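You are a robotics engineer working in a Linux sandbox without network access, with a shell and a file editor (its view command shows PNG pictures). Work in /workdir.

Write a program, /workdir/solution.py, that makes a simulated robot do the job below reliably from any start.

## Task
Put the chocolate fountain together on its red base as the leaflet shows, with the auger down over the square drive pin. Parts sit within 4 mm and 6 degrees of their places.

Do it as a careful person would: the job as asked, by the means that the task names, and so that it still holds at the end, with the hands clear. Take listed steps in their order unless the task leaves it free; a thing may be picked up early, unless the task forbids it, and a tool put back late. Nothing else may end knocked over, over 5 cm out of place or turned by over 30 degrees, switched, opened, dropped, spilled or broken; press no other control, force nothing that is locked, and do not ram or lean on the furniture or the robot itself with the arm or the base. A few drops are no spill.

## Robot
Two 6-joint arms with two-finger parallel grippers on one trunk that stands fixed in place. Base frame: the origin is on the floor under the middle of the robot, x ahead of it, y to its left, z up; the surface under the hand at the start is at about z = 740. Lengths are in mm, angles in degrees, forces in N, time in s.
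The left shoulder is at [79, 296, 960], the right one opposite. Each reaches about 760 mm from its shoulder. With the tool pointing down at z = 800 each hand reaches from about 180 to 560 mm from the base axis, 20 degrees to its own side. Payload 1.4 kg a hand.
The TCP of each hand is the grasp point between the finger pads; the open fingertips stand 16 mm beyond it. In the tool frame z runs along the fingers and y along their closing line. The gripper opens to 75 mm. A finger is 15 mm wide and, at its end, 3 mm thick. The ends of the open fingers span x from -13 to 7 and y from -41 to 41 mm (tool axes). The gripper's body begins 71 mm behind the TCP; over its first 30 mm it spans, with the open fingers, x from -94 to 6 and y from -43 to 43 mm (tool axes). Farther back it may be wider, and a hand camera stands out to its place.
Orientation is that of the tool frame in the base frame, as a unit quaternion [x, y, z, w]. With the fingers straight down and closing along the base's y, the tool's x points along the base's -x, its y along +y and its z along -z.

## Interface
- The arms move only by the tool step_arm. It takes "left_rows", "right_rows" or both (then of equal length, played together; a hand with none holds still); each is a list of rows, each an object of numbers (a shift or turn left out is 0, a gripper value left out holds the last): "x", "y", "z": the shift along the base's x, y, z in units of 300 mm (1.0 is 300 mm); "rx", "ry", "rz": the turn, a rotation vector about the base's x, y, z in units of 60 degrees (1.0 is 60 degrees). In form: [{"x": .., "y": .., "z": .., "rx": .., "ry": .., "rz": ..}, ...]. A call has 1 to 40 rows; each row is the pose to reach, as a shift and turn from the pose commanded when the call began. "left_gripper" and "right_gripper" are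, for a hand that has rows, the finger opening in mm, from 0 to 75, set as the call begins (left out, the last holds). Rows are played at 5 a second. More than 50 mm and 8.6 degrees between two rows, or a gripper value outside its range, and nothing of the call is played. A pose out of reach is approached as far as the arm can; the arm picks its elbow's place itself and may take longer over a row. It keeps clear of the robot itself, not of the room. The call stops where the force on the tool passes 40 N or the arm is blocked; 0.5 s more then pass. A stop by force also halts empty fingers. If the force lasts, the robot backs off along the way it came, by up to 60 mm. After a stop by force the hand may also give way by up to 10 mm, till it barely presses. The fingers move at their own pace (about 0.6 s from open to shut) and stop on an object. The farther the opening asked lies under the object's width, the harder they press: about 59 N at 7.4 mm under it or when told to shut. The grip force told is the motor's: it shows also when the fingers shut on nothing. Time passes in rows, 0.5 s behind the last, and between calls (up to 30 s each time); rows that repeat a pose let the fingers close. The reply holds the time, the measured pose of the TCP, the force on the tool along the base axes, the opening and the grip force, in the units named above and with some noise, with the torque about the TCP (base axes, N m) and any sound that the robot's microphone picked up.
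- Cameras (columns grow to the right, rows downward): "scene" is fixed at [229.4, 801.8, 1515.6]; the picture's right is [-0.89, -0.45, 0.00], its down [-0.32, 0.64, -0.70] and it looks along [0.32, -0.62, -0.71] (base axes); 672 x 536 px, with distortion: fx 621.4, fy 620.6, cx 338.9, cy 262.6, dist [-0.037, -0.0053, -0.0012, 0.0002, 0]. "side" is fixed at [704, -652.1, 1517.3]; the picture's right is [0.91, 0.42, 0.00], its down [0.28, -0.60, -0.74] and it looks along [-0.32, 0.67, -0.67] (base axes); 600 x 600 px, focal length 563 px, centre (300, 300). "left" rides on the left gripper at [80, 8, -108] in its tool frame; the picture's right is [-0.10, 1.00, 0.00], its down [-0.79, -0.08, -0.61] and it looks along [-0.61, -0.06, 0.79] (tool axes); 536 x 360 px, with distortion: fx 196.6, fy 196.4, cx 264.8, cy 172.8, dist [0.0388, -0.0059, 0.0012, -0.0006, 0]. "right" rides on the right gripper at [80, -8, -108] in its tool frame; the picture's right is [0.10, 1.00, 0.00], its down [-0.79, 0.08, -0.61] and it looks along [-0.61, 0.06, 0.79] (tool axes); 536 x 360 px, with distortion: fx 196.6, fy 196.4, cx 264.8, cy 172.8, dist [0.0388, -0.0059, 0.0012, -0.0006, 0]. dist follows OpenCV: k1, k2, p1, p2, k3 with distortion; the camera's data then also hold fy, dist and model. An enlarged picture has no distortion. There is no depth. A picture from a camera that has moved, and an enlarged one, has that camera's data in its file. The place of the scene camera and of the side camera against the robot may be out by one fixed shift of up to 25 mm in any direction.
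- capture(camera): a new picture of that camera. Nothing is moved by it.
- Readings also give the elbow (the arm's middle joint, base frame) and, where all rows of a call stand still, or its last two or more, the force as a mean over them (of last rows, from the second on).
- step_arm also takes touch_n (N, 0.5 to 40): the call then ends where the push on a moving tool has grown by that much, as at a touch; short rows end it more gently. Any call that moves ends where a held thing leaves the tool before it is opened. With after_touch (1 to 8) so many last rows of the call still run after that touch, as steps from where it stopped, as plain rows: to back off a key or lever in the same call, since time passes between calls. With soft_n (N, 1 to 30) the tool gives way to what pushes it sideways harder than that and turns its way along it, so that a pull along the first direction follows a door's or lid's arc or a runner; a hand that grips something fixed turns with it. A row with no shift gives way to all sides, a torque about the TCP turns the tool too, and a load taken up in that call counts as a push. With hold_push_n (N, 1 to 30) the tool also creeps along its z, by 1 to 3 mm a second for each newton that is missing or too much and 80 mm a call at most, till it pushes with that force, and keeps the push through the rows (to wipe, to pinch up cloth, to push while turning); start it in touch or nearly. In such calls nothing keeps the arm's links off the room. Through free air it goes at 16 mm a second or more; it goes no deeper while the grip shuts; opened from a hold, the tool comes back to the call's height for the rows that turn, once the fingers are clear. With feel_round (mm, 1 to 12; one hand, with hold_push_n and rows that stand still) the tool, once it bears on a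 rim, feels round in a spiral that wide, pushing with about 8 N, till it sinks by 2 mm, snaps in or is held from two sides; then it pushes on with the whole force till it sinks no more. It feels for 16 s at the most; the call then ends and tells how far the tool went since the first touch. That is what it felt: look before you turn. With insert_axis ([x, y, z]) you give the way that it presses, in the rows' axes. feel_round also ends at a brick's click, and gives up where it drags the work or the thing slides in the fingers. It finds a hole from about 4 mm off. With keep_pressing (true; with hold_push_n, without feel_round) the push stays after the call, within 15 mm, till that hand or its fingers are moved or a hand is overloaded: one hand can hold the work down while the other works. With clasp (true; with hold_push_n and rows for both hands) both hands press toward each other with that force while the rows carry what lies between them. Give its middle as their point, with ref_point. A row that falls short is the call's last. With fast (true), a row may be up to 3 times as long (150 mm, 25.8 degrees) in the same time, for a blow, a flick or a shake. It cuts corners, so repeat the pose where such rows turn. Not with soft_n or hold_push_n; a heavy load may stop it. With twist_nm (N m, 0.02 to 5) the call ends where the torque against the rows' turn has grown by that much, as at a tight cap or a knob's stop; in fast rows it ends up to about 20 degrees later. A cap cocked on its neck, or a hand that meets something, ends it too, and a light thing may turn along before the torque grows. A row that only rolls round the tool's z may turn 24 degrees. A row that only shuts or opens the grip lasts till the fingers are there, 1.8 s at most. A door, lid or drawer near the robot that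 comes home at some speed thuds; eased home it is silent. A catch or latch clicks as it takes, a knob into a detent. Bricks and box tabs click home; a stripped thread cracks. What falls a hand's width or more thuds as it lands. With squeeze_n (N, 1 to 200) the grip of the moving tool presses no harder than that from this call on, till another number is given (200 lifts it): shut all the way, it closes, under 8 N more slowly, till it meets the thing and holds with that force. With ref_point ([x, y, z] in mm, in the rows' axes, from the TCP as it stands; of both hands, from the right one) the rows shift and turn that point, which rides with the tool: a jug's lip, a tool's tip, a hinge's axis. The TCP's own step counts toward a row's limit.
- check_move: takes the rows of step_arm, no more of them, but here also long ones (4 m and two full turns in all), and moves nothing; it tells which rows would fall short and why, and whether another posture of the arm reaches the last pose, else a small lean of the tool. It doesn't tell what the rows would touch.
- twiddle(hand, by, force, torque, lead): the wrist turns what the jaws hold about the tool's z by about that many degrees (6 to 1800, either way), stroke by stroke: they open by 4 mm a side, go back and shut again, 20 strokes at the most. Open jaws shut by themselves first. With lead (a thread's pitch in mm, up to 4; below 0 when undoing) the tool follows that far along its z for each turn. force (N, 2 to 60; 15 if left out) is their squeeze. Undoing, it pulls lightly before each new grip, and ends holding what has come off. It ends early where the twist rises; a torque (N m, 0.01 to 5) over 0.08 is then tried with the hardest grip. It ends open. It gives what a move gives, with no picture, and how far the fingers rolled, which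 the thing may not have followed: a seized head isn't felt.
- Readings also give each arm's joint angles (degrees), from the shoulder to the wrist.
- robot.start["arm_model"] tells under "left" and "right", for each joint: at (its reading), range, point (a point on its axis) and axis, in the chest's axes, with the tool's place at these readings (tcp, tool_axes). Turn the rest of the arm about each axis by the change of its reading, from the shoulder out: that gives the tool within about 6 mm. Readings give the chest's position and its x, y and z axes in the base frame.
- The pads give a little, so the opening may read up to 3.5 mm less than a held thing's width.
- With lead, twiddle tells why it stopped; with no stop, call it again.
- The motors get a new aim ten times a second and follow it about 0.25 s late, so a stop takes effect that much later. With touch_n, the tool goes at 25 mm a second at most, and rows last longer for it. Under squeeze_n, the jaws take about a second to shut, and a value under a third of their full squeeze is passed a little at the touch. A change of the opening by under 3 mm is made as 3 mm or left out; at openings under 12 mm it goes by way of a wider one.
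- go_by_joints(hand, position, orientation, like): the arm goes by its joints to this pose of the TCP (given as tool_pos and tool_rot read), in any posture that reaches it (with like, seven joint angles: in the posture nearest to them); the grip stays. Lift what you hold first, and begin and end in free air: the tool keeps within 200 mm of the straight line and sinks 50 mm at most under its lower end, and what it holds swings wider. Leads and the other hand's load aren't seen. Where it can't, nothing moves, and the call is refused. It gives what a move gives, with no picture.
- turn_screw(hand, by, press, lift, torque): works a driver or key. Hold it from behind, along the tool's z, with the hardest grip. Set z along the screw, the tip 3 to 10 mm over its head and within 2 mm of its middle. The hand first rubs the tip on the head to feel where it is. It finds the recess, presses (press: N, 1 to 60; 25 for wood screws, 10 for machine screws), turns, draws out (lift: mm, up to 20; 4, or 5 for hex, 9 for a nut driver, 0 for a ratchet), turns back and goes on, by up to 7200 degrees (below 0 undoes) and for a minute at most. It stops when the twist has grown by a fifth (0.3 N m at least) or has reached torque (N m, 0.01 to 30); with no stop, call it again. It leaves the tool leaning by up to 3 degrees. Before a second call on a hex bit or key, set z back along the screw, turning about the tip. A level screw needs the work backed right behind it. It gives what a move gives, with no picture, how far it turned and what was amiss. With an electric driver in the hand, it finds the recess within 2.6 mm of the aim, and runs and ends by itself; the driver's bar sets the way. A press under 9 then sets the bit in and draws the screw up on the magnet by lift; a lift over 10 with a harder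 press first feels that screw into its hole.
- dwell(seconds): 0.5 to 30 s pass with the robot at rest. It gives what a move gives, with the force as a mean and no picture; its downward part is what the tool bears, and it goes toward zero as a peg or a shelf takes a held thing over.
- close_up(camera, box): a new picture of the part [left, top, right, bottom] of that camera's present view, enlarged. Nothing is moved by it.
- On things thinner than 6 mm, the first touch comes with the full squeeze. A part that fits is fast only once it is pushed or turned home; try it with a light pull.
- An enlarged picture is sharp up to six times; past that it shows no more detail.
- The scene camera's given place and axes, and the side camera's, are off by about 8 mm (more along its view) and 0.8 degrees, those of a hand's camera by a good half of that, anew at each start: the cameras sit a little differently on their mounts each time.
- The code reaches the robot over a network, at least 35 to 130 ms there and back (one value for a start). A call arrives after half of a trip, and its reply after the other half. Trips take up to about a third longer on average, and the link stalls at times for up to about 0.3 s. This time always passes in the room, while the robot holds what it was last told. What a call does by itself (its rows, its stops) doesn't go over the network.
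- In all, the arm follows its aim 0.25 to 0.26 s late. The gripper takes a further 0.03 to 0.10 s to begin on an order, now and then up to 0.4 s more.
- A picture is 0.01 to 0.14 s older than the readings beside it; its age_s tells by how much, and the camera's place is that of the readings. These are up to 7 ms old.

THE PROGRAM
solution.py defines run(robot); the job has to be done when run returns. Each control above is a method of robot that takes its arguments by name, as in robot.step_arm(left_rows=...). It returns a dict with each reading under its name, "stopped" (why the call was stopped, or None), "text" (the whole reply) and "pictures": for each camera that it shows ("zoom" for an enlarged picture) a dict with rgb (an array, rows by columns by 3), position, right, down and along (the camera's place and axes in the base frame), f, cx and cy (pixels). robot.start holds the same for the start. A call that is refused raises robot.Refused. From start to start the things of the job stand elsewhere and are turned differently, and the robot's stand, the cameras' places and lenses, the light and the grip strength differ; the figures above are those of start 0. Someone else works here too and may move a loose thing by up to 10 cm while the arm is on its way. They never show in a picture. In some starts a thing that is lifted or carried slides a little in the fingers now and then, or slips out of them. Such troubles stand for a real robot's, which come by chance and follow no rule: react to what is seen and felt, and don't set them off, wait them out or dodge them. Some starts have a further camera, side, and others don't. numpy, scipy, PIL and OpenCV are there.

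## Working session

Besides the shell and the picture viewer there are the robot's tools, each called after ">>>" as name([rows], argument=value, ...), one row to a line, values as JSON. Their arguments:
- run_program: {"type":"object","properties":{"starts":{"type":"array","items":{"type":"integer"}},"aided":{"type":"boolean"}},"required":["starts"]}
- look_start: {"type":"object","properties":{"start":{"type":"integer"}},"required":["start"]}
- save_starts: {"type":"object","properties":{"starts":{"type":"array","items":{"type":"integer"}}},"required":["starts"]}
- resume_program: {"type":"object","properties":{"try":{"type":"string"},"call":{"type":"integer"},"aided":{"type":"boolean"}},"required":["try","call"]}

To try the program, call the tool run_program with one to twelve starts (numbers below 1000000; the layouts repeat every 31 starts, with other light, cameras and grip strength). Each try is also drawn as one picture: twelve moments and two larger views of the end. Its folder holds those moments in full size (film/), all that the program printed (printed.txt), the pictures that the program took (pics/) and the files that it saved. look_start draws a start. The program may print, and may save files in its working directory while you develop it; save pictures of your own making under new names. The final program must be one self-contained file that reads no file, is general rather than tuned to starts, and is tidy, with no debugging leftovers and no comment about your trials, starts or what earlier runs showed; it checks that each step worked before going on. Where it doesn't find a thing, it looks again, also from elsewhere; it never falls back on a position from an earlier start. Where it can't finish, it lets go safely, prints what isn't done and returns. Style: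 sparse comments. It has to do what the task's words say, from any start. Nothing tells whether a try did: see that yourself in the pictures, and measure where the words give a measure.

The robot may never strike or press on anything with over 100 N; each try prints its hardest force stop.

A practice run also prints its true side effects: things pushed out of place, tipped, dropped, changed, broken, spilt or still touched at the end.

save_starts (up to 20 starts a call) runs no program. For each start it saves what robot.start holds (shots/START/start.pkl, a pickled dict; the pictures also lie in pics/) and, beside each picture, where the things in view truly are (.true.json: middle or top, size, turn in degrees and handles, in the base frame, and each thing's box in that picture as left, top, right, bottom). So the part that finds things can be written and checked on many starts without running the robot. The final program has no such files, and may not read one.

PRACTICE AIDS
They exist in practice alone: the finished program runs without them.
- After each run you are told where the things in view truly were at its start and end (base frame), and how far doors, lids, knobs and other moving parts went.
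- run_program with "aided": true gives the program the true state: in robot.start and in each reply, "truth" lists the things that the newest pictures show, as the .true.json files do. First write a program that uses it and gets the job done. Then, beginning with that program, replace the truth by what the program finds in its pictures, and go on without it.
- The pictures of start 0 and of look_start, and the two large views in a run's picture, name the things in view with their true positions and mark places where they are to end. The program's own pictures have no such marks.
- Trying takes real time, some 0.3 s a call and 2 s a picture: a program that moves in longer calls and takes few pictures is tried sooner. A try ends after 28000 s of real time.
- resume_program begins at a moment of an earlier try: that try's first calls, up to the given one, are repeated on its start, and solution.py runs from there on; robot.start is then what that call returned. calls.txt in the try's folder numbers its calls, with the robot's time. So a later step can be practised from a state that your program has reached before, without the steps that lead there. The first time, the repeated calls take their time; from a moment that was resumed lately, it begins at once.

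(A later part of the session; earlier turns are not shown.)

```bash
cd /workdir; ls; ls dev dev/old; wc -l dev/p*.py; cat dev/build.py; cat dev/p1_shapes.py
```

```text
dev
lay.py
pics
runs
shots
solution.py
start0
v
dev:
ba.py
build.py
core0.py
debug.py
dv.py
e1.py
e2.py
ed.py
err_005_start0.pkl
err_005_start12.pkl
f1.py
fake.py
m1.py
m2.py
m3.py
m4.py
m4b.py
m5.py
mont.py
old
p1_shapes.py
p2_vision.py
p3_robot.py
p4_belief.py
p5_plan.py
p6_cell.py
p7_job.py
poses0.pkl
prof0.py
rp.py
slips.py
t.py
t_aug.py
t_blk.py
t_err.py
t_fing.py
t_kf.py
t_lie.py
t_look.py
t_plan.py
t_scan.py
x_base.py
x_drop.py
z1.py
z2.py
z3.py
z4.py
z5.py
z6.py
z7.py

dev/old:
debug.py
p1_shapes.py
p2_vision.py
p3_robot.py
p4_belief.py
p5_plan.py
p6_cell.py
p7_job.py
prof0.py
v2
v3
   238 dev/p1_shapes.py
   264 dev/p2_vision.py
   135 dev/p3_robot.py
    92 dev/p4_belief.py
   334 dev/p5_plan.py
   478 dev/p6_cell.py
   507 dev/p7_job.py
    11 dev/prof0.py
  2059 total
import sys,glob,re
src=''.join(open(f).read() for f in sorted(glob.glob('/workdir/dev/p[0-9]_*.py')))
if 'final' in sys.argv: src=''.join(l for l in src.splitlines(True) if not l.rstrip().endswith('#D'))
else: src+=open('/workdir/dev/debug.py').read()
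compile(src,'solution.py','exec'); open('/workdir/solution.py','w').write(src); print(src.count('\n'),'lines')
"""Builds the chocolate fountain in the leaflet's order.

Outlines of the known parts are fitted to the cameras' pictures. One Kalman filter joins the fits: it holds the
places of the parts and the errors of the arms and cameras. Lengths are in mm, angles in radians.
"""
import copy
import functools
import itertools
from collections import Counter, namedtuple

import cv2
import numpy as np
from scipy.sparse.csgraph import dijkstra
from scipy.spatial import ConvexHull, cKDTree
from scipy.spatial.distance import cdist
from scipy.spatial.transform import Rotation

DEG = np.pi / 180
ORIGIN, UP = np.zeros(3), np.array([0.0, 0.0, 1.0])
TABLE_Z = 740.0


def turn(vector):
    return cv2.Rodrigues(np.asarray(vector, float))[0]


def turn_vector(R):
    return Rotation.from_matrix(R).as_rotvec()


def length(v):
    return np.linalg.norm(v, axis=-1)


def unit(v):
    return v / np.maximum(length(v), 1e-12)[..., None]


def skew(v):
    return np.array([[0, -v[2], v[1]], [v[2], 0, -v[0]], [-v[1], v[0], 0]])


def wrap(angle, period=2 * np.pi):
    return (angle + period / 2) % period - period / 2


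def righting(axis, goal=UP):
    """The least turn that takes axis to goal, as a rotation vector."""
    normal = np.cross(axis, goal)
    return unit(normal) * np.arctan2(length(normal), axis @ goal)


# ---------------------------------------------------------------- shapes

class Lathe:
    """A solid of revolution, from its section (radius, height, is a crease), counter-clockwise."""
    period = 0.0

    def __init__(self, *section):
        section = np.array(section, float)
        self.line, self.crease = section[:, :2], section[:, 2] > 0
        self.run = np.roll(self.line, -1, 0) - self.line
        self.normal = unit(self.run[:, ::-1] * [1, -1])
        self.radius, self.height = self.line.max(0)
        self.middle = UP * self.height / 2
        self.size = np.hypot(self.radius, self.height / 2)
        air = cv2.fillPoly(np.ones((300, 180), np.uint8), [np.int32(np.round(self.line + [0, 70]))], 0)
        self.gaps = cv2.distanceTransform(air, cv2.DIST_L2, cv2.DIST_MASK_PRECISE)

    def distance(self, points):
        r, z = np.hypot(points[..., 0], points[..., 1]) + 0.5, points[..., 2] + 70.5
        return self.gaps[np.clip(z, 0, 299).astype(int), np.minimum(r, 179).astype(int)]

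    def balls(self):
        """Small balls strewn over the surface."""
        heights = np.linspace(0, self.height, 2 + int(self.height / 20))
        section = [(np.flatnonzero(self.gaps[int(z) + 70] == 0).max(), z) for z in heights]
        a = np.linspace(0, 2 * np.pi, 8 + int(self.radius / 6), endpoint=False)
        return np.array([(r * np.cos(b), r * np.sin(b), z, 2) for r, z in section for b in a])

    def candidates(self, eye, step):
        away, bearing = max(np.hypot(*eye[:2]), 1e-6), np.arctan2(eye[1], eye[0])
        found = []
        for i, (r, z) in enumerate(self.line):
            if r > 0:
                count = max(8, int(2 * np.pi * r / step))
                a = (np.arange(count) + 0.5) * 2 * np.pi / count
                pair = self.normal[[i, i - 1]]
                if not self.crease[i]:
                    facing = pair[:, :1] * (away * np.cos(a) - r) + pair[:, 1:] * (eye[2] - z)
                    a = a[facing[0] * facing[1] < 0]
                c, s, n = np.cos(a + bearing), np.sin(a + bearing), unit(pair.sum(0))
                found.append(np.array([r * c, r * s, z + 0 * c, -s, c, 0 * c, n[0] * c, n[0] * s, n[1] + 0 * c]).T)
            nr, nz = self.normal[i]
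            graze = (r - nz * (eye[2] - z) / nr) / away if nr > 0.05 else 1
            if abs(graze) < 1:
                count = max(1, int(length(self.run[i]) / step))
                rz = self.line[i] + (np.arange(count)[:, None] + 0.5) / count * self.run[i]
                for a in bearing + np.arccos(graze) * np.array([1, -1]):
                    spoke = np.array([[np.cos(a), np.sin(a), 0], UP])
                    rest = np.r_[unit(self.run[i]) @ spoke, self.normal[i] @ spoke]
                    found.append(np.hstack([rz @ spoke, np.tile(rest, (count, 1))]))
        return np.vstack(found)

    def edges(self, eye, step):
        """Points and tangents of the creases and outlines that are seen from eye."""
        found = self.candidates(eye, step)
        found = found[~self.hides(found[:, :3] + 0.25 * found[:, 6:], eye)]
        return found[:, :3], found[:, 3:6]

    def hides(self, points, eye):
        ray, far = unit(eye - points), length(eye - points)[:, None]
        rise = np.where(np.abs(self.run[:, 1]) < 0.01, 0.01, self.run[:, 1])
        slope = self.run[:, 0] / rise
        r0, r1 = self.line[:, 0] + slope * (points[:, 2:] - self.line[:, 1]), slope * ray[:, 2:]
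        a = (ray[:, :2] ** 2).sum(1, keepdims=True) - r1 ** 2
        b = (points[:, :2] * ray[:, :2]).sum(1, keepdims=True) - r0 * r1
        square = b * b - a * ((points[:, :2] ** 2).sum(1, keepdims=True) - r0 ** 2)
        root, a = np.sqrt(np.maximum(square, 0)), np.where(np.abs(a) < 1e-12, 1e-12, a)
        hit = np.zeros(len(points), bool)
        for t in ((-b - root) / a, (-b + root) / a):
            along = (points[:, 2:] + t * ray[:, 2:] - self.line[:, 1]) / rise
            hit |= ((square > 0) & (t > 0.05) & (t < far) & (along >= 0) & (along <= 1)).any(1)
        return hit


class Auger(Lathe):
    """A shaft with a right-handed flight that starts on the x axis, square to the socket."""
    period = 2 * np.pi
    PITCH, FIRST, LAST = 28.0, 26.0, 138.0

    def __init__(self):
        super().__init__((0, 0, 0), (8.5, 0, 1), (8.5, 21, 1), (5, 24, 0), (5, 142, 0), (3, 146, 1), (0, 146, 0))
        self.radius = 13.2

    def flight(self, z):
        return np.interp(z, [124, self.LAST], [self.radius, 6.5])

    def candidates(self, eye, step):
        z = np.arange(self.FIRST, self.LAST, step * self.PITCH / 88)
        a = 2 * np.pi * (z - self.FIRST) / self.PITCH
        spoke = np.c_[np.cos(a), np.sin(a), 0 * a]
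        rim = spoke * self.flight(z)[:, None] + z[:, None] * UP
        tangent = unit(np.gradient(rim, axis=0))
        flights = [np.hstack([rim + side * UP, tangent, spoke + side * UP]) for side in (1, -1)]
        return np.vstack([super().candidates(eye, step)] + flights)

    def hides(self, points, eye):
        ray = unit(eye - points)
        near = np.maximum(-(points[:, :2] * ray[:, :2]).sum(1) / np.maximum(1 - ray[:, 2] ** 2, 1e-3) - 22, 0)
        path = points[:, None] + ray[:, None] * (near[:, None] + np.arange(0.4, 44, 0.8))[..., None]
        x, y, z = np.moveaxis(path, -1, 0)
        over = wrap(z - self.FIRST - np.arctan2(y, x) * self.PITCH / (2 * np.pi), self.PITCH)
        inside = (np.abs(over) < 1) & (np.hypot(x, y) < self.flight(z - over)) & (z > self.FIRST) & (z < self.LAST)
        return super().hides(points, eye) | inside.any(1)


class Block:
    """A convex solid, from its corners."""

    def __init__(self, corners, period=2 * np.pi):
        self.corners, self.period = np.array(corners, float), period
        hull = ConvexHull(self.corners)
        self.planes = hull.equations
        self.middle = self.corners.mean(0)
        self.size = length(self.corners - self.middle).max()
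        self.creases = [(np.delete(face, k), [i, j]) for i, face in enumerate(hull.simplices)
                        for k, j in enumerate(hull.neighbors[i])
                        if i < j and self.planes[i, :3] @ self.planes[j, :3] < 0.99]

    def distance(self, points):
        return (points @ self.planes[:, :3].T + self.planes[:, 3]).max(-1)

    def edges(self, eye, step):
        facing = self.planes @ np.r_[eye, 1] > 0
        return strokes([self.corners[ends] for ends, faces in self.creases if facing[faces].any()], step)

    def hides(self, points, eye):
        start, end = points @ self.planes[:, :3].T + self.planes[:, 3], self.planes @ np.r_[eye, 1]
        cross = start / np.where(np.abs(start - end) < 1e-9, 1e-9, start - end)
        enter, leave = np.where(start > end, cross, 0).max(1), np.where(start <= end, cross, 1).min(1)
        return np.maximum(enter, 0) < np.minimum(leave, 1)


class Wire:
    """Bare line segments."""
    period = 2 * np.pi

    def __init__(self, segments):
        self.segments = np.array(segments, float)
        self.middle = self.segments.mean((0, 1))
        self.size = length(self.segments - self.middle).max()

    def edges(self, eye, step):
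        return strokes(self.segments, step)


def strokes(segments, step):
    points, tangents = [np.zeros((0, 3))], [np.zeros((0, 3))]
    for a, b in segments:
        count = max(1, int(length(b - a) / step))
        points.append(a + (np.arange(count)[:, None] + 0.5) / count * (b - a))
        tangents.append(np.tile(unit(b - a), (count, 1)))
    return np.vstack(points), np.vstack(tangents)


def box(xs, ys, zs):
    return list(itertools.product(xs, ys, zs))


SHAPES = {
    'base': Lathe((0, 0, 0), (79.8, 0, 1), (80, 6.3, 1), (78.9, 6.3, 0), (78.9, 48.2, 0), (75.9, 57, 0), (73.1, 64.5, 0),
                  (71.3, 67.1, 0), (68, 69.5, 0), (8, 69.5, 1), (8, 90.8, 1), (6.8, 91.9, 1), (0, 91.9, 0)),
    'pin': Block(box((-3.5, 3.5), (-3.5, 3.5), (92, 106)) + box((-1.8, 1.8), (-1.8, 1.8), (110,)), np.pi / 2),
    'bowl': Lathe((8.4, 0, 1), (73, 0, 0), (76.9, 1, 0), (80.2, 5.5, 0), (96.7, 37.6, 0), (100.85, 38.45, 1),
                  (100.9, 40, 1), (94.3, 40, 1), (79, 7, 0), (75, 4, 0), (14.1, 4, 1), (14.1, 14.6, 0), (12, 18, 1),
                  (8.4, 18, 1)),
    'auger': Auger(),
    'long tube': Lathe((14.7, 0, 1), (18, 0, 1), (18, 57, 1), (22, 60, 1), (22, 62, 1), (18, 62, 1), (18, 103, 1),
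                       (16.5, 105, 1), (14.7, 105, 1)),
    'large tier': Lathe((67, 0, 0), (70, 0, 1), (65.6, 6.9, 0), (57.7, 14.7, 0), (48, 20.5, 0), (36.6, 24.4, 0),
                        (22, 26, 1), (22, 40, 1), (18.5, 40, 1), (18.5, 23.6, 1), (47, 18, 0)),
    'short tube': Lathe((18.5, 0, 1), (22, 0, 1), (22, 16, 1), (18, 18, 1), (18, 37, 1), (22, 40, 1), (22, 42, 1),
                        (18, 42, 1), (18, 74, 1), (16.5, 76, 1), (14.7, 76, 1), (14.7, 14, 1), (18.5, 14, 1)),
    'small tier': Lathe((47, 0, 0), (50, 0, 1), (47.1, 6.4, 0), (42.9, 12.2, 0), (37.4, 17.1, 0), (30.8, 20.5, 0),
                        (22, 22, 1), (22, 36, 1), (18.5, 36, 1), (18.5, 19.8, 1), (36, 15, 0)),
    'crown': Lathe((18.5, 0, 1), (22, 0, 1), (22, 14, 0), (28, 22, 0), (28, 31, 1), (24.9, 31, 1), (24.9, 24, 1),
                   (14.7, 16, 1), (14.7, 12, 1), (18.5, 12, 1)),
    'peg block': Block(box((-34.7, 34.7), (-34.7, 34.7), (0.6, 11.7)), np.pi / 2),
    'leaflet': Block(box((-96, -94), (-210, 210), (8,)) + box((55.5, 57.5), (-210, 210), (263,))),
}
SOLIDS = {
    **SHAPES,
    'base': Lathe((0, 0, 0), (82, 0, 0), (82, 55, 0), (70, 70, 0), (8, 70, 0), (8, 110, 0), (0, 110, 0)),
    'auger': Lathe((0, 0, 0), (13.2, 0, 0), (13.2, 128, 0), (4, 146, 0), (0, 146, 0)),
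    'peg block': Block(box((-35, 35), (-35, 35), (0, 12)) + box((-4, 4), (-4, 4), (30,))),
    'leaflet': Block(box((-98, 98), (-210, 210), (0,)) + box((52, 98), (-210, 210), (266,))),
}
```

```bash
cd /workdir; cat dev/p2_vision.py
```

```text
# ---------------------------------------------------------------- pictures

class View:
    """A picture without distortion. Poses here are in its camera's frame: x right, y down, z ahead."""

    def __init__(self, picture):
        rgb = np.ascontiguousarray(picture['rgb'])
        self.f, self.centre = picture['f'], np.array([picture['cx'], picture['cy']]) - 0.5
        self.size = np.array(rgb.shape[1::-1])
        if picture.get('dist') is not None:
            lens = np.array([[self.f, 0, self.centre[0]], [0, picture['fy'], self.centre[1]], [0, 0, 1]])
            plain = np.array([[self.f, 0, self.centre[0]], [0, self.f, self.centre[1]], [0, 0, 1]])
            maps = cv2.initUndistortRectifyMap(lens, np.array(picture['dist'], float), None, plain,
                                               rgb.shape[1::-1], cv2.CV_32FC1)
            rgb = cv2.remap(rgb, *maps, cv2.INTER_CUBIC, borderMode=cv2.BORDER_REPLICATE)
        self.rgb = rgb
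        self.image = cv2.GaussianBlur(rgb.astype(np.float32), (0, 0), 0.7)
        self.grain = 1.5 * np.median(length(self.image[::3, 2::3][:, :-1] - self.image[::3, :-2:3][:, :-1])) / 3.5
        u, _, vt = np.linalg.svd(np.array([picture['right'], picture['down'], picture['along']]).T)
        self.R, self.p = u @ vt, np.array(picture['position'], float)
        self.cache = {}

    def pixels(self, points):
        return points[..., :2] / np.maximum(points[..., 2:], 1.0) * self.f + self.centre

    def shows(self, points, border=3):
        uv = self.pixels(points)
        return (points[..., 2] > 15) & (uv > border).all(-1) & (uv < self.size - 1 - border).all(-1)

    def normals(self, points, tangents):
        return unit(self.pixels(points + 0.01 * tangents) - self.pixels(points))[..., ::-1] * [1, -1]

    def redness(self, points):
        x, y = np.round(self.pixels(points[self.shows(points)])).astype(int).T
        colours = self.image[y, x] + 3
        return np.percentile((colours[:, 0] - colours[:, 2]) / colours.sum(1), 70) if len(x) else 0.0

    def responses(self, shrink):
        """For eight directions, how much each pixel stands out as an edge across that direction."""
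        if shrink not in self.cache:
            image = cv2.resize(self.image, None, fx=1 / shrink, fy=1 / shrink, interpolation=cv2.INTER_AREA)
            gx, gy = cv2.Sobel(image, -1, 1, 0) / 8, cv2.Sobel(image, -1, 0, 1) / 8
            xx, xy, yy = (gx * gx).mean(2), (gx * gy).mean(2), (gy * gy).mean(2)
            maps = []
            for a in np.arange(8) * np.pi / 8:
                c, s = float(np.cos(a)), float(np.sin(a))
                across = np.maximum(xx * c * c + 2 * xy * c * s + yy * s * s, 0)
                edge = np.maximum(np.sqrt(across) - 1.3 * np.sqrt(np.maximum(xx + yy - across, 0)), 0)
                edge = edge / (edge + np.float32(2 + self.grain))
                maps.append(cv2.GaussianBlur(edge, (0, 0), 0.8) - cv2.GaussianBlur(edge, (0, 0), 6))
            self.cache[shrink] = np.array(maps)
        return self.cache[shrink]

    def crossings(self, uv, normals, reach):
        """Offsets and strengths of the edges met along each normal."""
        steps = np.arange(-reach - 1, reach + 1.01, 0.5)
        line = 0
        for side in (-1.5, 0, 1.5):
            at = (uv + side * normals[:, ::-1] * [1, -1])[:, None] + steps[:, None] * normals[:, None]
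            line = line + cv2.remap(self.image, at.astype(np.float32), None, cv2.INTER_LINEAR,
                                    borderMode=cv2.BORDER_REPLICATE)
        slope = length(line[:, 2:] - line[:, :-2]) / (3 * np.sqrt(3))
        a, b, c = slope[:, :-2], slope[:, 1:-1], slope[:, 2:]
        peak = (b > a) & (b >= c)
        return steps[2:-2] + 0.25 * (a - c) / np.where(peak, a - 2 * b + c, -1), np.where(peak, b, 0)


def direction_bins(normals):
    return np.round(np.arctan2(normals[..., 1], normals[..., 0]) * 8 / np.pi).astype(int) % 8


def hidden(points, screens):
    """Which points (camera frame) lie behind one of the screens: (shape, R, t) or an array of balls."""
    out, ray, far = np.zeros(len(points), bool), unit(points), length(points)
    for screen in screens:
        balls = screen if isinstance(screen, np.ndarray) else \
            np.r_[screen[1] @ screen[0].middle + screen[2], screen[0].size][None]
        along = np.clip(ray @ balls[:, :3].T, 0, far[:, None])
        near = (length(along[..., None] * ray[:, None] - balls[:, :3]) < balls[:, 3]).any(1) & ~out
        if near.any() and not isinstance(screen, np.ndarray):
            shape, R, t = screen
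            near[near] = shape.hides((points[near] - t) @ R, -t @ R)
        out |= near
    return out


def outline(view, shape, R, t, screens, spacing):
    """The shape's visible edge points and tangents, in its own frame, about spacing pixels apart."""
    distance = max(length(R @ shape.middle + t), 60)
    points, tangents = shape.edges(-t @ R, spacing * distance / view.f)
    keep = view.shows(points @ R.T + t)
    keep[keep] = ~hidden(points[keep] @ R.T + t, screens)
    return points[keep], tangents[keep]


def shifted(shape, R, t, step):
    """The pose after a shift of the shape's middle and a turn about it."""
    turned = turn(step[3:]) @ R
    return turned, t + step[:3] + (R - turned) @ shape.middle


def difference(shape, R, t, R0, t0):
    return np.r_[t - t0 + (R - R0) @ shape.middle, turn_vector(R @ R0.T)]


def edge_rates(view, points, normals, middle):
    """Pixels that each edge point moves along its normal, per shift and turn about the middle."""
    pull = np.c_[normals, -(normals * points[:, :2]).sum(1) / points[:, 2]] * view.f / points[:, 2:]
    return np.c_[pull, np.cross(points - middle, pull)]


def guesses(view, shape, R, t, spread, screens, count):
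    """Searches the poses within the covariance spread. Gives the best few as (score, R, t)."""
    points, tangents = outline(view, shape, R, t, screens, 4)
    if len(points) < 12:
        return []
    middle, seen = R @ shape.middle + t, points @ R.T + t
    shrink = int(np.clip(np.ptp(view.pixels(seen), axis=0).max() / 130 + 0.5, 1, 3))
    pick = np.unique(np.linspace(0, len(points) - 1, 150).astype(int))
    points, tangents, seen = points[pick], tangents[pick], seen[pick]
    normals = view.normals(seen, tangents @ R.T)
    slide = np.array([edge_rates(view, seen, 0 * normals + axis, middle).mean(0) for axis in np.eye(2)]) / shrink
    warp = edge_rates(view, seen, normals, middle) / shrink - normals @ slide
    values, vectors = np.linalg.eigh(spread)
    root = vectors * np.sqrt(np.maximum(values, 0))
    values, axes = np.linalg.eigh(root.T @ warp.T @ warp @ root / len(warp))
    sigmas, axes = np.sqrt(np.maximum(values, 1e-9)), root @ axes
    pitch = 1.0
    while np.prod(2 * (2.6 * sigmas / pitch).astype(int) + 1.0) > 500:
        pitch *= 1.15
    reach = (2.6 * sigmas / pitch).astype(int)
    grid = np.array(list(itertools.product(*[np.arange(-n, n + 1) * pitch / s for n, s in zip(reach, sigmas)])))
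    rest = slide @ (axes * np.where(reach > 0, pitch / sigmas / 2, 1))
    play = rest @ rest.T + 2 * np.eye(2)
    wx, wy = np.minimum(3.2 * np.sqrt(np.diag(play)), 70).astype(int)
    offsets = np.stack(np.meshgrid(np.arange(-wx, wx + 1), np.arange(-wy, wy + 1)), -1)
    penalty = 0.004 * ((offsets @ np.linalg.inv(play)) * offsets).sum(-1)
    maps = np.pad(view.responses(shrink), ((0, 0), (2 * wy + 1,) * 2, (2 * wx + 1,) * 2))
    windows = np.lib.stride_tricks.sliding_window_view(maps, penalty.shape, (1, 2))
    found = []
    for u in grid[length(grid) < 3.2]:
        R1, t1 = shifted(shape, R, t, axes @ u)
        seen = points @ R1.T + t1
        x, y = np.round((view.pixels(seen) + 0.5) / shrink - 0.5).astype(int).T + [[wx + 1], [wy + 1]]
        score = windows[direction_bins(view.normals(seen, tangents @ R1.T)), np.clip(y, 0, windows.shape[1] - 1),
                        np.clip(x, 0, windows.shape[2] - 1)].mean(0) - penalty
        best = np.unravel_index(score.argmax(), score.shape)
        t1 = t1 + np.r_[offsets[best] * shrink * seen[:, 2].mean() / view.f, 0]
        found.append((score[best] - 0.004 * u @ u, R1, t1, view.pixels(points @ R1.T + t1)))
    chosen = []
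    for guess in sorted(found, key=lambda g: -g[0]):
        if all(length(guess[3] - other[3]).mean() > 2 * shrink for other in chosen):
            chosen.append(guess)
        if len(chosen) == count:
            break
    return [guess[:3] for guess in chosen]


class Fit:
    """A pose drawn onto the picture's edges, with its information and how much of the outline supports it."""

    def __init__(self, view, shape, R, t, prior, screens, widths=(5, 4, 3, 2.5, 2, 1.6, 1.2, 1, 0.8, 0.8, 0.8)):
        self.R, self.t, self.support, self.count, self.merit, self.strain = R, t, 0.0, 0, -np.inf, 0.0
        R0, t0, spread = prior
        firmness = np.linalg.inv(spread + np.diag([0.3 ** 2] * 3 + [(0.15 * DEG) ** 2] * 3))
        faint = 1.2 + 1.5 * view.grain
        for k, width in enumerate(widths):
            if k % 3 == 0:
                points, tangents = outline(view, shape, self.R, self.t, screens, 3.5)
                if len(points) < 12:
                    return
            seen = points @ self.R.T + self.t
            uv, normals = view.pixels(seen), view.normals(seen, tangents @ self.R.T)
            if k % 3 == 0:
                alone = self.apart(uv, normals)
            offsets, strengths = view.crossings(uv, normals, int(3 * width + 3))
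            clear = strengths ** 2 / (strengths ** 2 + faint ** 2)
            best = np.arange(len(uv)), (clear * strengths ** 0.5 * np.exp(-0.5 * (offsets / width) ** 2)).argmax(1)
            miss = offsets[best]
            weight = 2 * alone * clear[best] / (1 + (miss / (0.8 * width)) ** 2) ** 2
            rates = edge_rates(view, seen, normals, self.R @ shape.middle + self.t)
            self.information, pull = rates.T @ (rates * weight[:, None]), rates.T @ (weight * miss)
            away = difference(shape, self.R, self.t, R0, t0)
            step = np.linalg.solve(self.information + firmness, pull - firmness @ away)
            self.R, self.t = shifted(shape, self.R, self.t, step)
            self.pull = pull - self.information @ step
        near = [(clear * np.exp(-0.5 * ((offsets - d) / 0.7) ** 2)).max(1) for d in (0, -3.5, 3.5)]
        self.count = len(uv)
        self.support = np.average(near[0] - 0.5 * np.minimum(near[1], near[2]), weights=alone)
        self.strain = np.sqrt(away @ firmness @ away)
        self.merit = self.support * self.count / (self.count + 25) - 0.004 * self.strain ** 2

    @staticmethod
    def apart(uv, normals):
        """Low weights for edges so close together that the picture merges them."""
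        pairs = cKDTree(uv).query_pairs(3.2, output_type='ndarray')
        i, j = pairs.T
        gap = np.abs(((uv[i] - uv[j]) * unit(normals[i] + normals[j] * np.sign(
            (normals[i] * normals[j]).sum(1, keepdims=True)))).sum(1))
        weight = np.ones(len(uv))
        weight[pairs[(gap > 0.5) & (gap < 2.6)].ravel()] = 0.25
        return weight


def locate(view, shape, R, t, spread, screens, any_spin=False):
    """The best fit of the shape around the expected pose, or None."""
    priors = [(R, t, spread)]
    if any_spin and shape.period:
        count = max(6, int(shape.period / (30 * DEG)))
        spin = np.r_[0, 0, 0, R[:, 2]] * shape.period / count / 2
        priors = [(R @ turn(UP * shape.period * k / count), t, spread + np.outer(spin, spin)) for k in range(count)]
    starts = [(guess, prior) for prior in priors for guess in guesses(view, shape, *prior, screens, 4)]
    starts = sorted(starts, key=lambda s: -s[0][0])[:4 if len(priors) == 1 else 6]
    fits = [Fit(view, shape, *guess[1:], prior, screens) for guess, prior in starts
            if guess[0] > 0.6 * starts[0][0][0]]
    return max(fits, key=lambda fit: fit.merit, default=None)


def scan(view, camera, shape, xs, ys, screens, poses):
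    """Edge scores of the shape in each of the poses, shifted by each x and y. camera: its own pose."""
    Rc, pc = split(camera)
    scores = np.zeros((len(poses), len(xs), len(ys)), np.float32)
    middles = carry(poses, shape.middle[None])[:, 0]
    grid = (np.stack(np.broadcast_arrays(xs[:, None], ys, 0), -1) + middles[0] - pc) @ Rc
    visible = view.shows(grid, 0)
    visible[visible] = ~hidden(grid[visible], screens)
    cell = max(8, int(0.13 * np.median(length(grid)) / (xs[1] - xs[0])))
    for i, j in itertools.product(range(0, len(xs), cell), range(0, len(ys), cell)):
        part = np.s_[i:i + cell, j:j + cell]
        if not visible[part].any():
            continue
        places = grid[part][visible[part]]
        scale = view.f / length(places.mean(0))
        shrink = int(np.clip(scale * (xs[1] - xs[0]) / 2 + 0.5, 1, 4))
        maps = view.responses(shrink)
        for score, T in zip(scores, poses):
            R, feet = Rc.T @ T[:3, :3], places + (T[:3, 3] - middles[0]) @ Rc
            points, tangents = shape.edges(-feet.mean(0) @ R, 2.5 * shrink / scale)
            pick = np.unique(np.linspace(0, len(points) - 1, 110).astype(int))
            points, tangents = points[pick] @ R.T, tangents[pick] @ R.T
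            seen = (feet[:, None] + points).astype(np.float32)
            x, y = (((seen[..., k] / np.maximum(seen[..., 2], 1) * view.f + float(view.centre[k]) + 0.5)
                     / shrink).astype(int) for k in range(2))
            inside = (x >= 1) & (x < maps.shape[2] - 1) & (y >= 1) & (y < maps.shape[1] - 1)
            at = (direction_bins(view.normals(points + feet.mean(0), tangents)) * maps.shape[1] + y) * maps.shape[2] + x
            score[part][visible[part]] = (maps.ravel()[at * inside] * inside).sum(1) / (len(points) + 10)
    return scores


def peaks(score, size, least):
    """Indices of the local maxima, the highest first."""
    found = np.argwhere((score == cv2.dilate(score, np.ones((size, size)))) & (score > least))
    return found[np.argsort(-score[tuple(found.T)])]


def clutter(view, grid, screens):
    """How much each place of the grid (camera frame) is ringed by edges that none of the screens accounts for."""
    free = view.shows(grid)
    free[free] = ~hidden(grid[free], screens)
    free, uv = cv2.erode(np.float32(free), np.ones((5, 5))), np.float32(view.pixels(grid))
    edges = [cv2.remap(cv2.dilate(edges, np.ones((3, 3))), uv, None, cv2.INTER_LINEAR) for edges in view.responses(1)]
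    return np.sort([cv2.GaussianBlur(np.maximum(e - 0.1, 0) * free, (0, 0), 7) for e in edges], 0)[:5].mean(0)
```

```bash
cd /workdir; cat dev/p3_robot.py dev/p4_belief.py
```

```text
# ---------------------------------------------------------------- the arms

HANDS = ('left', 'right')
SIDE = {'left': 1, 'right': -1}
MOUNT = {hand: np.array([60.0, 300.0 * SIDE[hand], 960.0]) for hand in HANDS}
WRIST = np.array([-44.0, 0.0, -166.5])
UPPER_ARM, FOREARM, WRIST_LINK = 264.0, 252.2, 73.9
JOINT_LIMITS = np.array([(-125, 125), (-60, 118), (34, 175), (-88, 88), (-88, 88), (-118, 118)]) * DEG
WIDE_OPEN = 75.0
CAMERA_AT = np.array([80.0, 0.0, -108.0])
STAND = [Block(box((-110, 172), (-430, 430), (790, 847))), Block(box((-76, -28), (-24, 24), (847, 1700)))]

FINGER_EDGE = np.array([(-39, 1.4, -24), (-17.6, 0.3, 2.7), (-7.6, 0.1, 12.5), (-3, 0, 15.2), (6.5, 0.3, 16),
                        (6.5, 2.5, 16), (6, 2.8, 15.4), (6.2, 7.5, -11.2), (6.8, 22.5, -47.6)])
FINGER_ROOT = np.array([(7, 22.5, -62), (7, 0, -62), (-62, 0, -50), (-90, 0, -62), (-90, 12, -66)])
FINGER_BALLS = np.array([(0, 1.5, 9, 7.5), (-4, 3, -4, 11), (-2, 7, -22, 10), (-20, 4, -18, 12), (-2, 12, -44, 13),
                         (-25, 7, -42, 15), (-48, 5, -46, 14), (-76, 5, -60, 15)])
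PALM = Block(box((-94, 6), (-48, 48), (-101, -60)))
PALM_BALLS = np.array([(x, y, -78, 19) for x in (-11, -44, -77) for y in (-30, 0, 30)]
                      + [(-44, 0, z, 34) for z in (-105, -135, -165)] + [(-85, 0, -95, 20)])
CAMERA_BALLS = np.array([(x, 0, -132 + x / 7, 9) for x in range(0, 75, 14)] + [(87, 8, -118, 20)])


def frame(R=np.eye(3), t=0.0):
    T = np.zeros(np.broadcast_shapes(np.shape(R)[:-2], np.shape(t)[:-1]) + (4, 4))
    T[..., :3, :3], T[..., :3, 3], T[..., 3, 3] = R, t, 1
    return T


def split(T):
    return T[..., :3, :3], T[..., :3, 3]


def moved(T, shift):
    return frame(T[..., :3, :3], T[..., :3, 3] + shift)


def carry(T, points):
    return points @ np.swapaxes(T[..., :3, :3], -1, -2) + T[..., None, :3, 3]


def carry_balls(T, balls):
    centres = carry(T, balls[..., :3])
    return np.concatenate([centres, np.broadcast_to(balls[..., 3:], centres.shape[:-1] + (1,))], -1)


def dot(a, b):
    return (a * b).sum(-1)


def aim(bearing, tilt):
    """Tool axes with the fingers tilted from straight down towards the bearing and closing level."""
    bearing, tilt = np.broadcast_arrays(bearing, tilt)
    y = np.stack([-np.sin(bearing), np.cos(bearing), 0 * bearing], -1)
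    z = np.stack([np.sin(tilt) * np.cos(bearing), np.sin(tilt) * np.sin(bearing), -np.cos(tilt)], -1)
    return np.stack([np.cross(y, z), y, z], -1)


def bearing_from(origin, points):
    return np.arctan2(points[..., 1] - origin[1], points[..., 0] - origin[0])


def on_both_fingers(points, opening):
    return [(points + np.eye(points.shape[1])[1] * opening / 2) * np.r_[1, side, 1, 1][:points.shape[1]]
            for side in (1, -1)]


def finger_wire(opening):
    return Wire([pair for edge in on_both_fingers(FINGER_EDGE, opening) for pair in zip(edge, edge[1:])])


@functools.lru_cache
def hand_blocks(opening):
    pieces = (FINGER_EDGE[1:-1], np.vstack([FINGER_EDGE[[0, 1, -2]], (6.5, 0, -11)]),
              np.vstack([FINGER_EDGE[[0, -2, -1]], (6.5, 0, -11), FINGER_ROOT]))
    return [Block(corners) for piece in pieces for corners in on_both_fingers(piece, opening)] + [PALM]


def hand_balls(hand):
    return np.vstack([PALM_BALLS, CAMERA_BALLS * [1, SIDE[hand], 1, 1]])


def finger_balls(opening):
    return np.vstack(on_both_fingers(FINGER_BALLS, opening))


class Posture:
    """The elbow-up posture of an arm for one tool pose or many, as the motors read them."""

    def __init__(self, hand, T):
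        self.hand, self.T = hand, T
        R, tcp = split(T)
        self.wrist = tcp + R @ WRIST
        out = unit((self.wrist - MOUNT[hand]) * [1, 1, 0])
        self.side = np.cross(UP, out)
        swing = dot(R[..., 2], self.side)
        link = unit(R[..., 2] - swing[..., None] * self.side)
        self.hinge = np.cross(self.side, link)
        self.shoulder, self.knuckle = MOUNT[hand] + 20 * out, self.wrist - WRIST_LINK * link

        def lean(v):
            return np.arctan2(dot(v, out), v[..., 2])

        far = length(self.knuckle - self.shoulder)
        upper = lean(self.knuckle - self.shoulder) - np.arccos(
            np.clip((UPPER_ARM ** 2 + far ** 2 - FOREARM ** 2) / (2 * UPPER_ARM * far), -1, 1))
        along = np.sin(upper)[..., None] * out + np.cos(upper)[..., None] * UP
        self.elbow = self.shoulder + UPPER_ARM * along
        bend = wrap(lean(self.knuckle - self.elbow) - upper) + 13.76 * DEG
        self.angles = np.stack([bearing_from(MOUNT[hand], self.wrist), upper, bend, wrap(lean(link) - upper - bend),
                                np.arcsin(np.clip(swing, -1, 1)),
                                np.arctan2(dot(self.hinge, R[..., 1]), dot(self.hinge, R[..., 0]))], -1)
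        camera = tcp + R @ CAMERA_BALLS[-1, :3] - self.shoulder
        clear = length(camera - np.clip(dot(camera, along), 0, UPPER_ARM)[..., None] * along) - 65
        self.slack = np.minimum(self.angles - JOINT_LIMITS[:, 0], JOINT_LIMITS[:, 1] - self.angles).min(-1)
        self.slack = np.minimum(self.slack, clear / FOREARM)
        self.slack = np.where(length((self.wrist - MOUNT[hand])[..., :2]) < 110, -1, self.slack)

    def screws(self):
        """Shift and turn of the tool, along its own axes, per turn of each joint."""
        R, tcp = split(self.T)
        axes = np.array([UP, self.side, self.side, self.side, self.hinge, R[:, 2]])
        points = np.array([MOUNT[self.hand], self.shoulder, self.elbow, self.knuckle, self.wrist, self.wrist])
        return np.hstack([np.cross(axes, tcp - points) @ R, axes @ R]).T

    def balls(self):
        balls = [(self.wrist - along * self.hinge, 36) for along in (48, 72)]
        balls += [(self.knuckle + share * (self.wrist - self.knuckle), 42) for share in (0, 0.5)]
        ahead = unit(self.knuckle - self.elbow)
        corner = self.elbow + 14 * ahead + 58 * np.cross(ahead, self.side)
        for a, b in ((self.shoulder, self.elbow), (self.elbow, self.knuckle), (corner, self.knuckle)):
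            balls += [(a + share * (b - a), 47) for share in np.arange(6) / 6]
        return np.stack([np.concatenate([c, np.full(c.shape[:-1] + (1,), r)], -1) for c, r in balls], -2)


# ---------------------------------------------------------------- the filter

def inverse(T):
    return np.linalg.inv(T)


def adjoint(T):
    R, t = split(T)
    return np.block([[R, skew(t) @ R], [0 * R, R]])


def doubt(shift, degrees):
    """A covariance from standard deviations of shift and turn."""
    return np.diag(np.r_[np.ones(3) * shift, np.ones(3) * degrees * DEG] ** 2)


def narrowed(spread, rates, sigma):
    """The covariance once rates @ state is known to within sigma."""
    cross = spread @ rates.T
    return spread - cross @ np.linalg.solve(rates @ cross + sigma ** 2 * np.eye(len(rates)), cross.T)


class Belief:
    """A Kalman filter over a tree of frames. A frame's error is a shift and a turn along its own axes."""

    def __init__(self):
        self.parent, self.nominal, self.basis, self.slot = {}, {}, {}, {}
        self.x, self.P = np.zeros(0), np.zeros((0, 0))

    def put(self, name, parent, pose, spread):
        if name not in self.slot:
            self.slot[name] = slice(len(self.x), len(self.x) + 6)
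            self.x, self.P = np.pad(self.x, (0, 6)), np.pad(self.P, (0, 6))
        slot = self.slot[name]
        self.parent[name], self.nominal[name], self.basis[name] = parent, pose, np.eye(6)
        self.x[slot] = self.P[slot] = self.P[:, slot] = 0
        self.loosen(name, spread)

    def loosen(self, name, spread):
        self.P[self.slot[name], self.slot[name]] += spread

    def spin(self, name, angle):
        """Turns the frame about its z axis under what stands on it, and leaves that turn in doubt."""
        slot, R = self.slot[name], turn(UP * angle)
        back = adjoint(frame(R.T))
        self.nominal[name] = self.nominal[name] @ frame(R)
        for child in [other for other, parent in self.parent.items() if parent == name]:
            self.nominal[child] = frame(R.T) @ self.nominal[child]
        self.x[slot], self.P[slot] = back @ self.x[slot], back @ self.P[slot]
        self.P[:, slot] = self.P[:, slot] @ back.T
        self.loosen(name, doubt(0, (0, 0, 8)))

    def local(self, name):
        error = self.basis[name] @ self.x[self.slot[name]]
        return self.nominal[name] @ frame(turn(error[3:]), error[:3])

    def pose(self, name):
        return np.eye(4) if name is None else self.pose(self.parent[name]) @ self.local(name)

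    def rates(self, name):
        rates = np.zeros((6, len(self.x)))
        while name is not None:
            rates[:, self.slot[name]] = adjoint(self.pose(name)) @ self.basis[name]
            name = self.parent[name]
        return rates

    def relative(self, viewer, name, point):
        """The frame as the viewer has it, and how a point of it shifts and turns with the state."""
        A, B = self.pose(viewer), self.pose(name)
        at = frame(A[:3, :3], B[:3, :3] @ point + B[:3, 3])
        return inverse(A) @ B, adjoint(inverse(at)) @ (self.rates(name) - self.rates(viewer))

    def expect(self, viewer, name, point):
        T, rates = self.relative(viewer, name, point)
        return T, rates @ self.P @ rates.T

    def fuse(self, camera, name, shape, fit, focal):
        middle = fit.R @ shape.middle + fit.t
        pixel = length(middle) / focal
        floor = doubt(0.12 + 0.15 * pixel, 0.15 + (0.06 + 0.15 * pixel) / shape.size / DEG)
        floor[:3, :3] += np.outer(middle, middle) * (0.001 + (0.1 + 0.2 * pixel) / shape.size) ** 2
        soften = np.linalg.inv(np.eye(6) + fit.information @ floor)
        firmness, start = soften @ fit.information, self.x.copy()
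        for _ in range(3):
            T, rates = self.relative(camera, name, shape.middle)
            pull = soften @ fit.pull + firmness @ (difference(shape, fit.R, fit.t, *split(T)) + rates @ (self.x - start))
            gain = self.P @ rates.T @ np.linalg.inv(np.eye(6) + firmness @ rates @ self.P @ rates.T)
            self.x = start + gain @ pull
        self.P = self.P - gain @ firmness @ rates @ self.P
        self.P = (self.P + self.P.T) / 2
```

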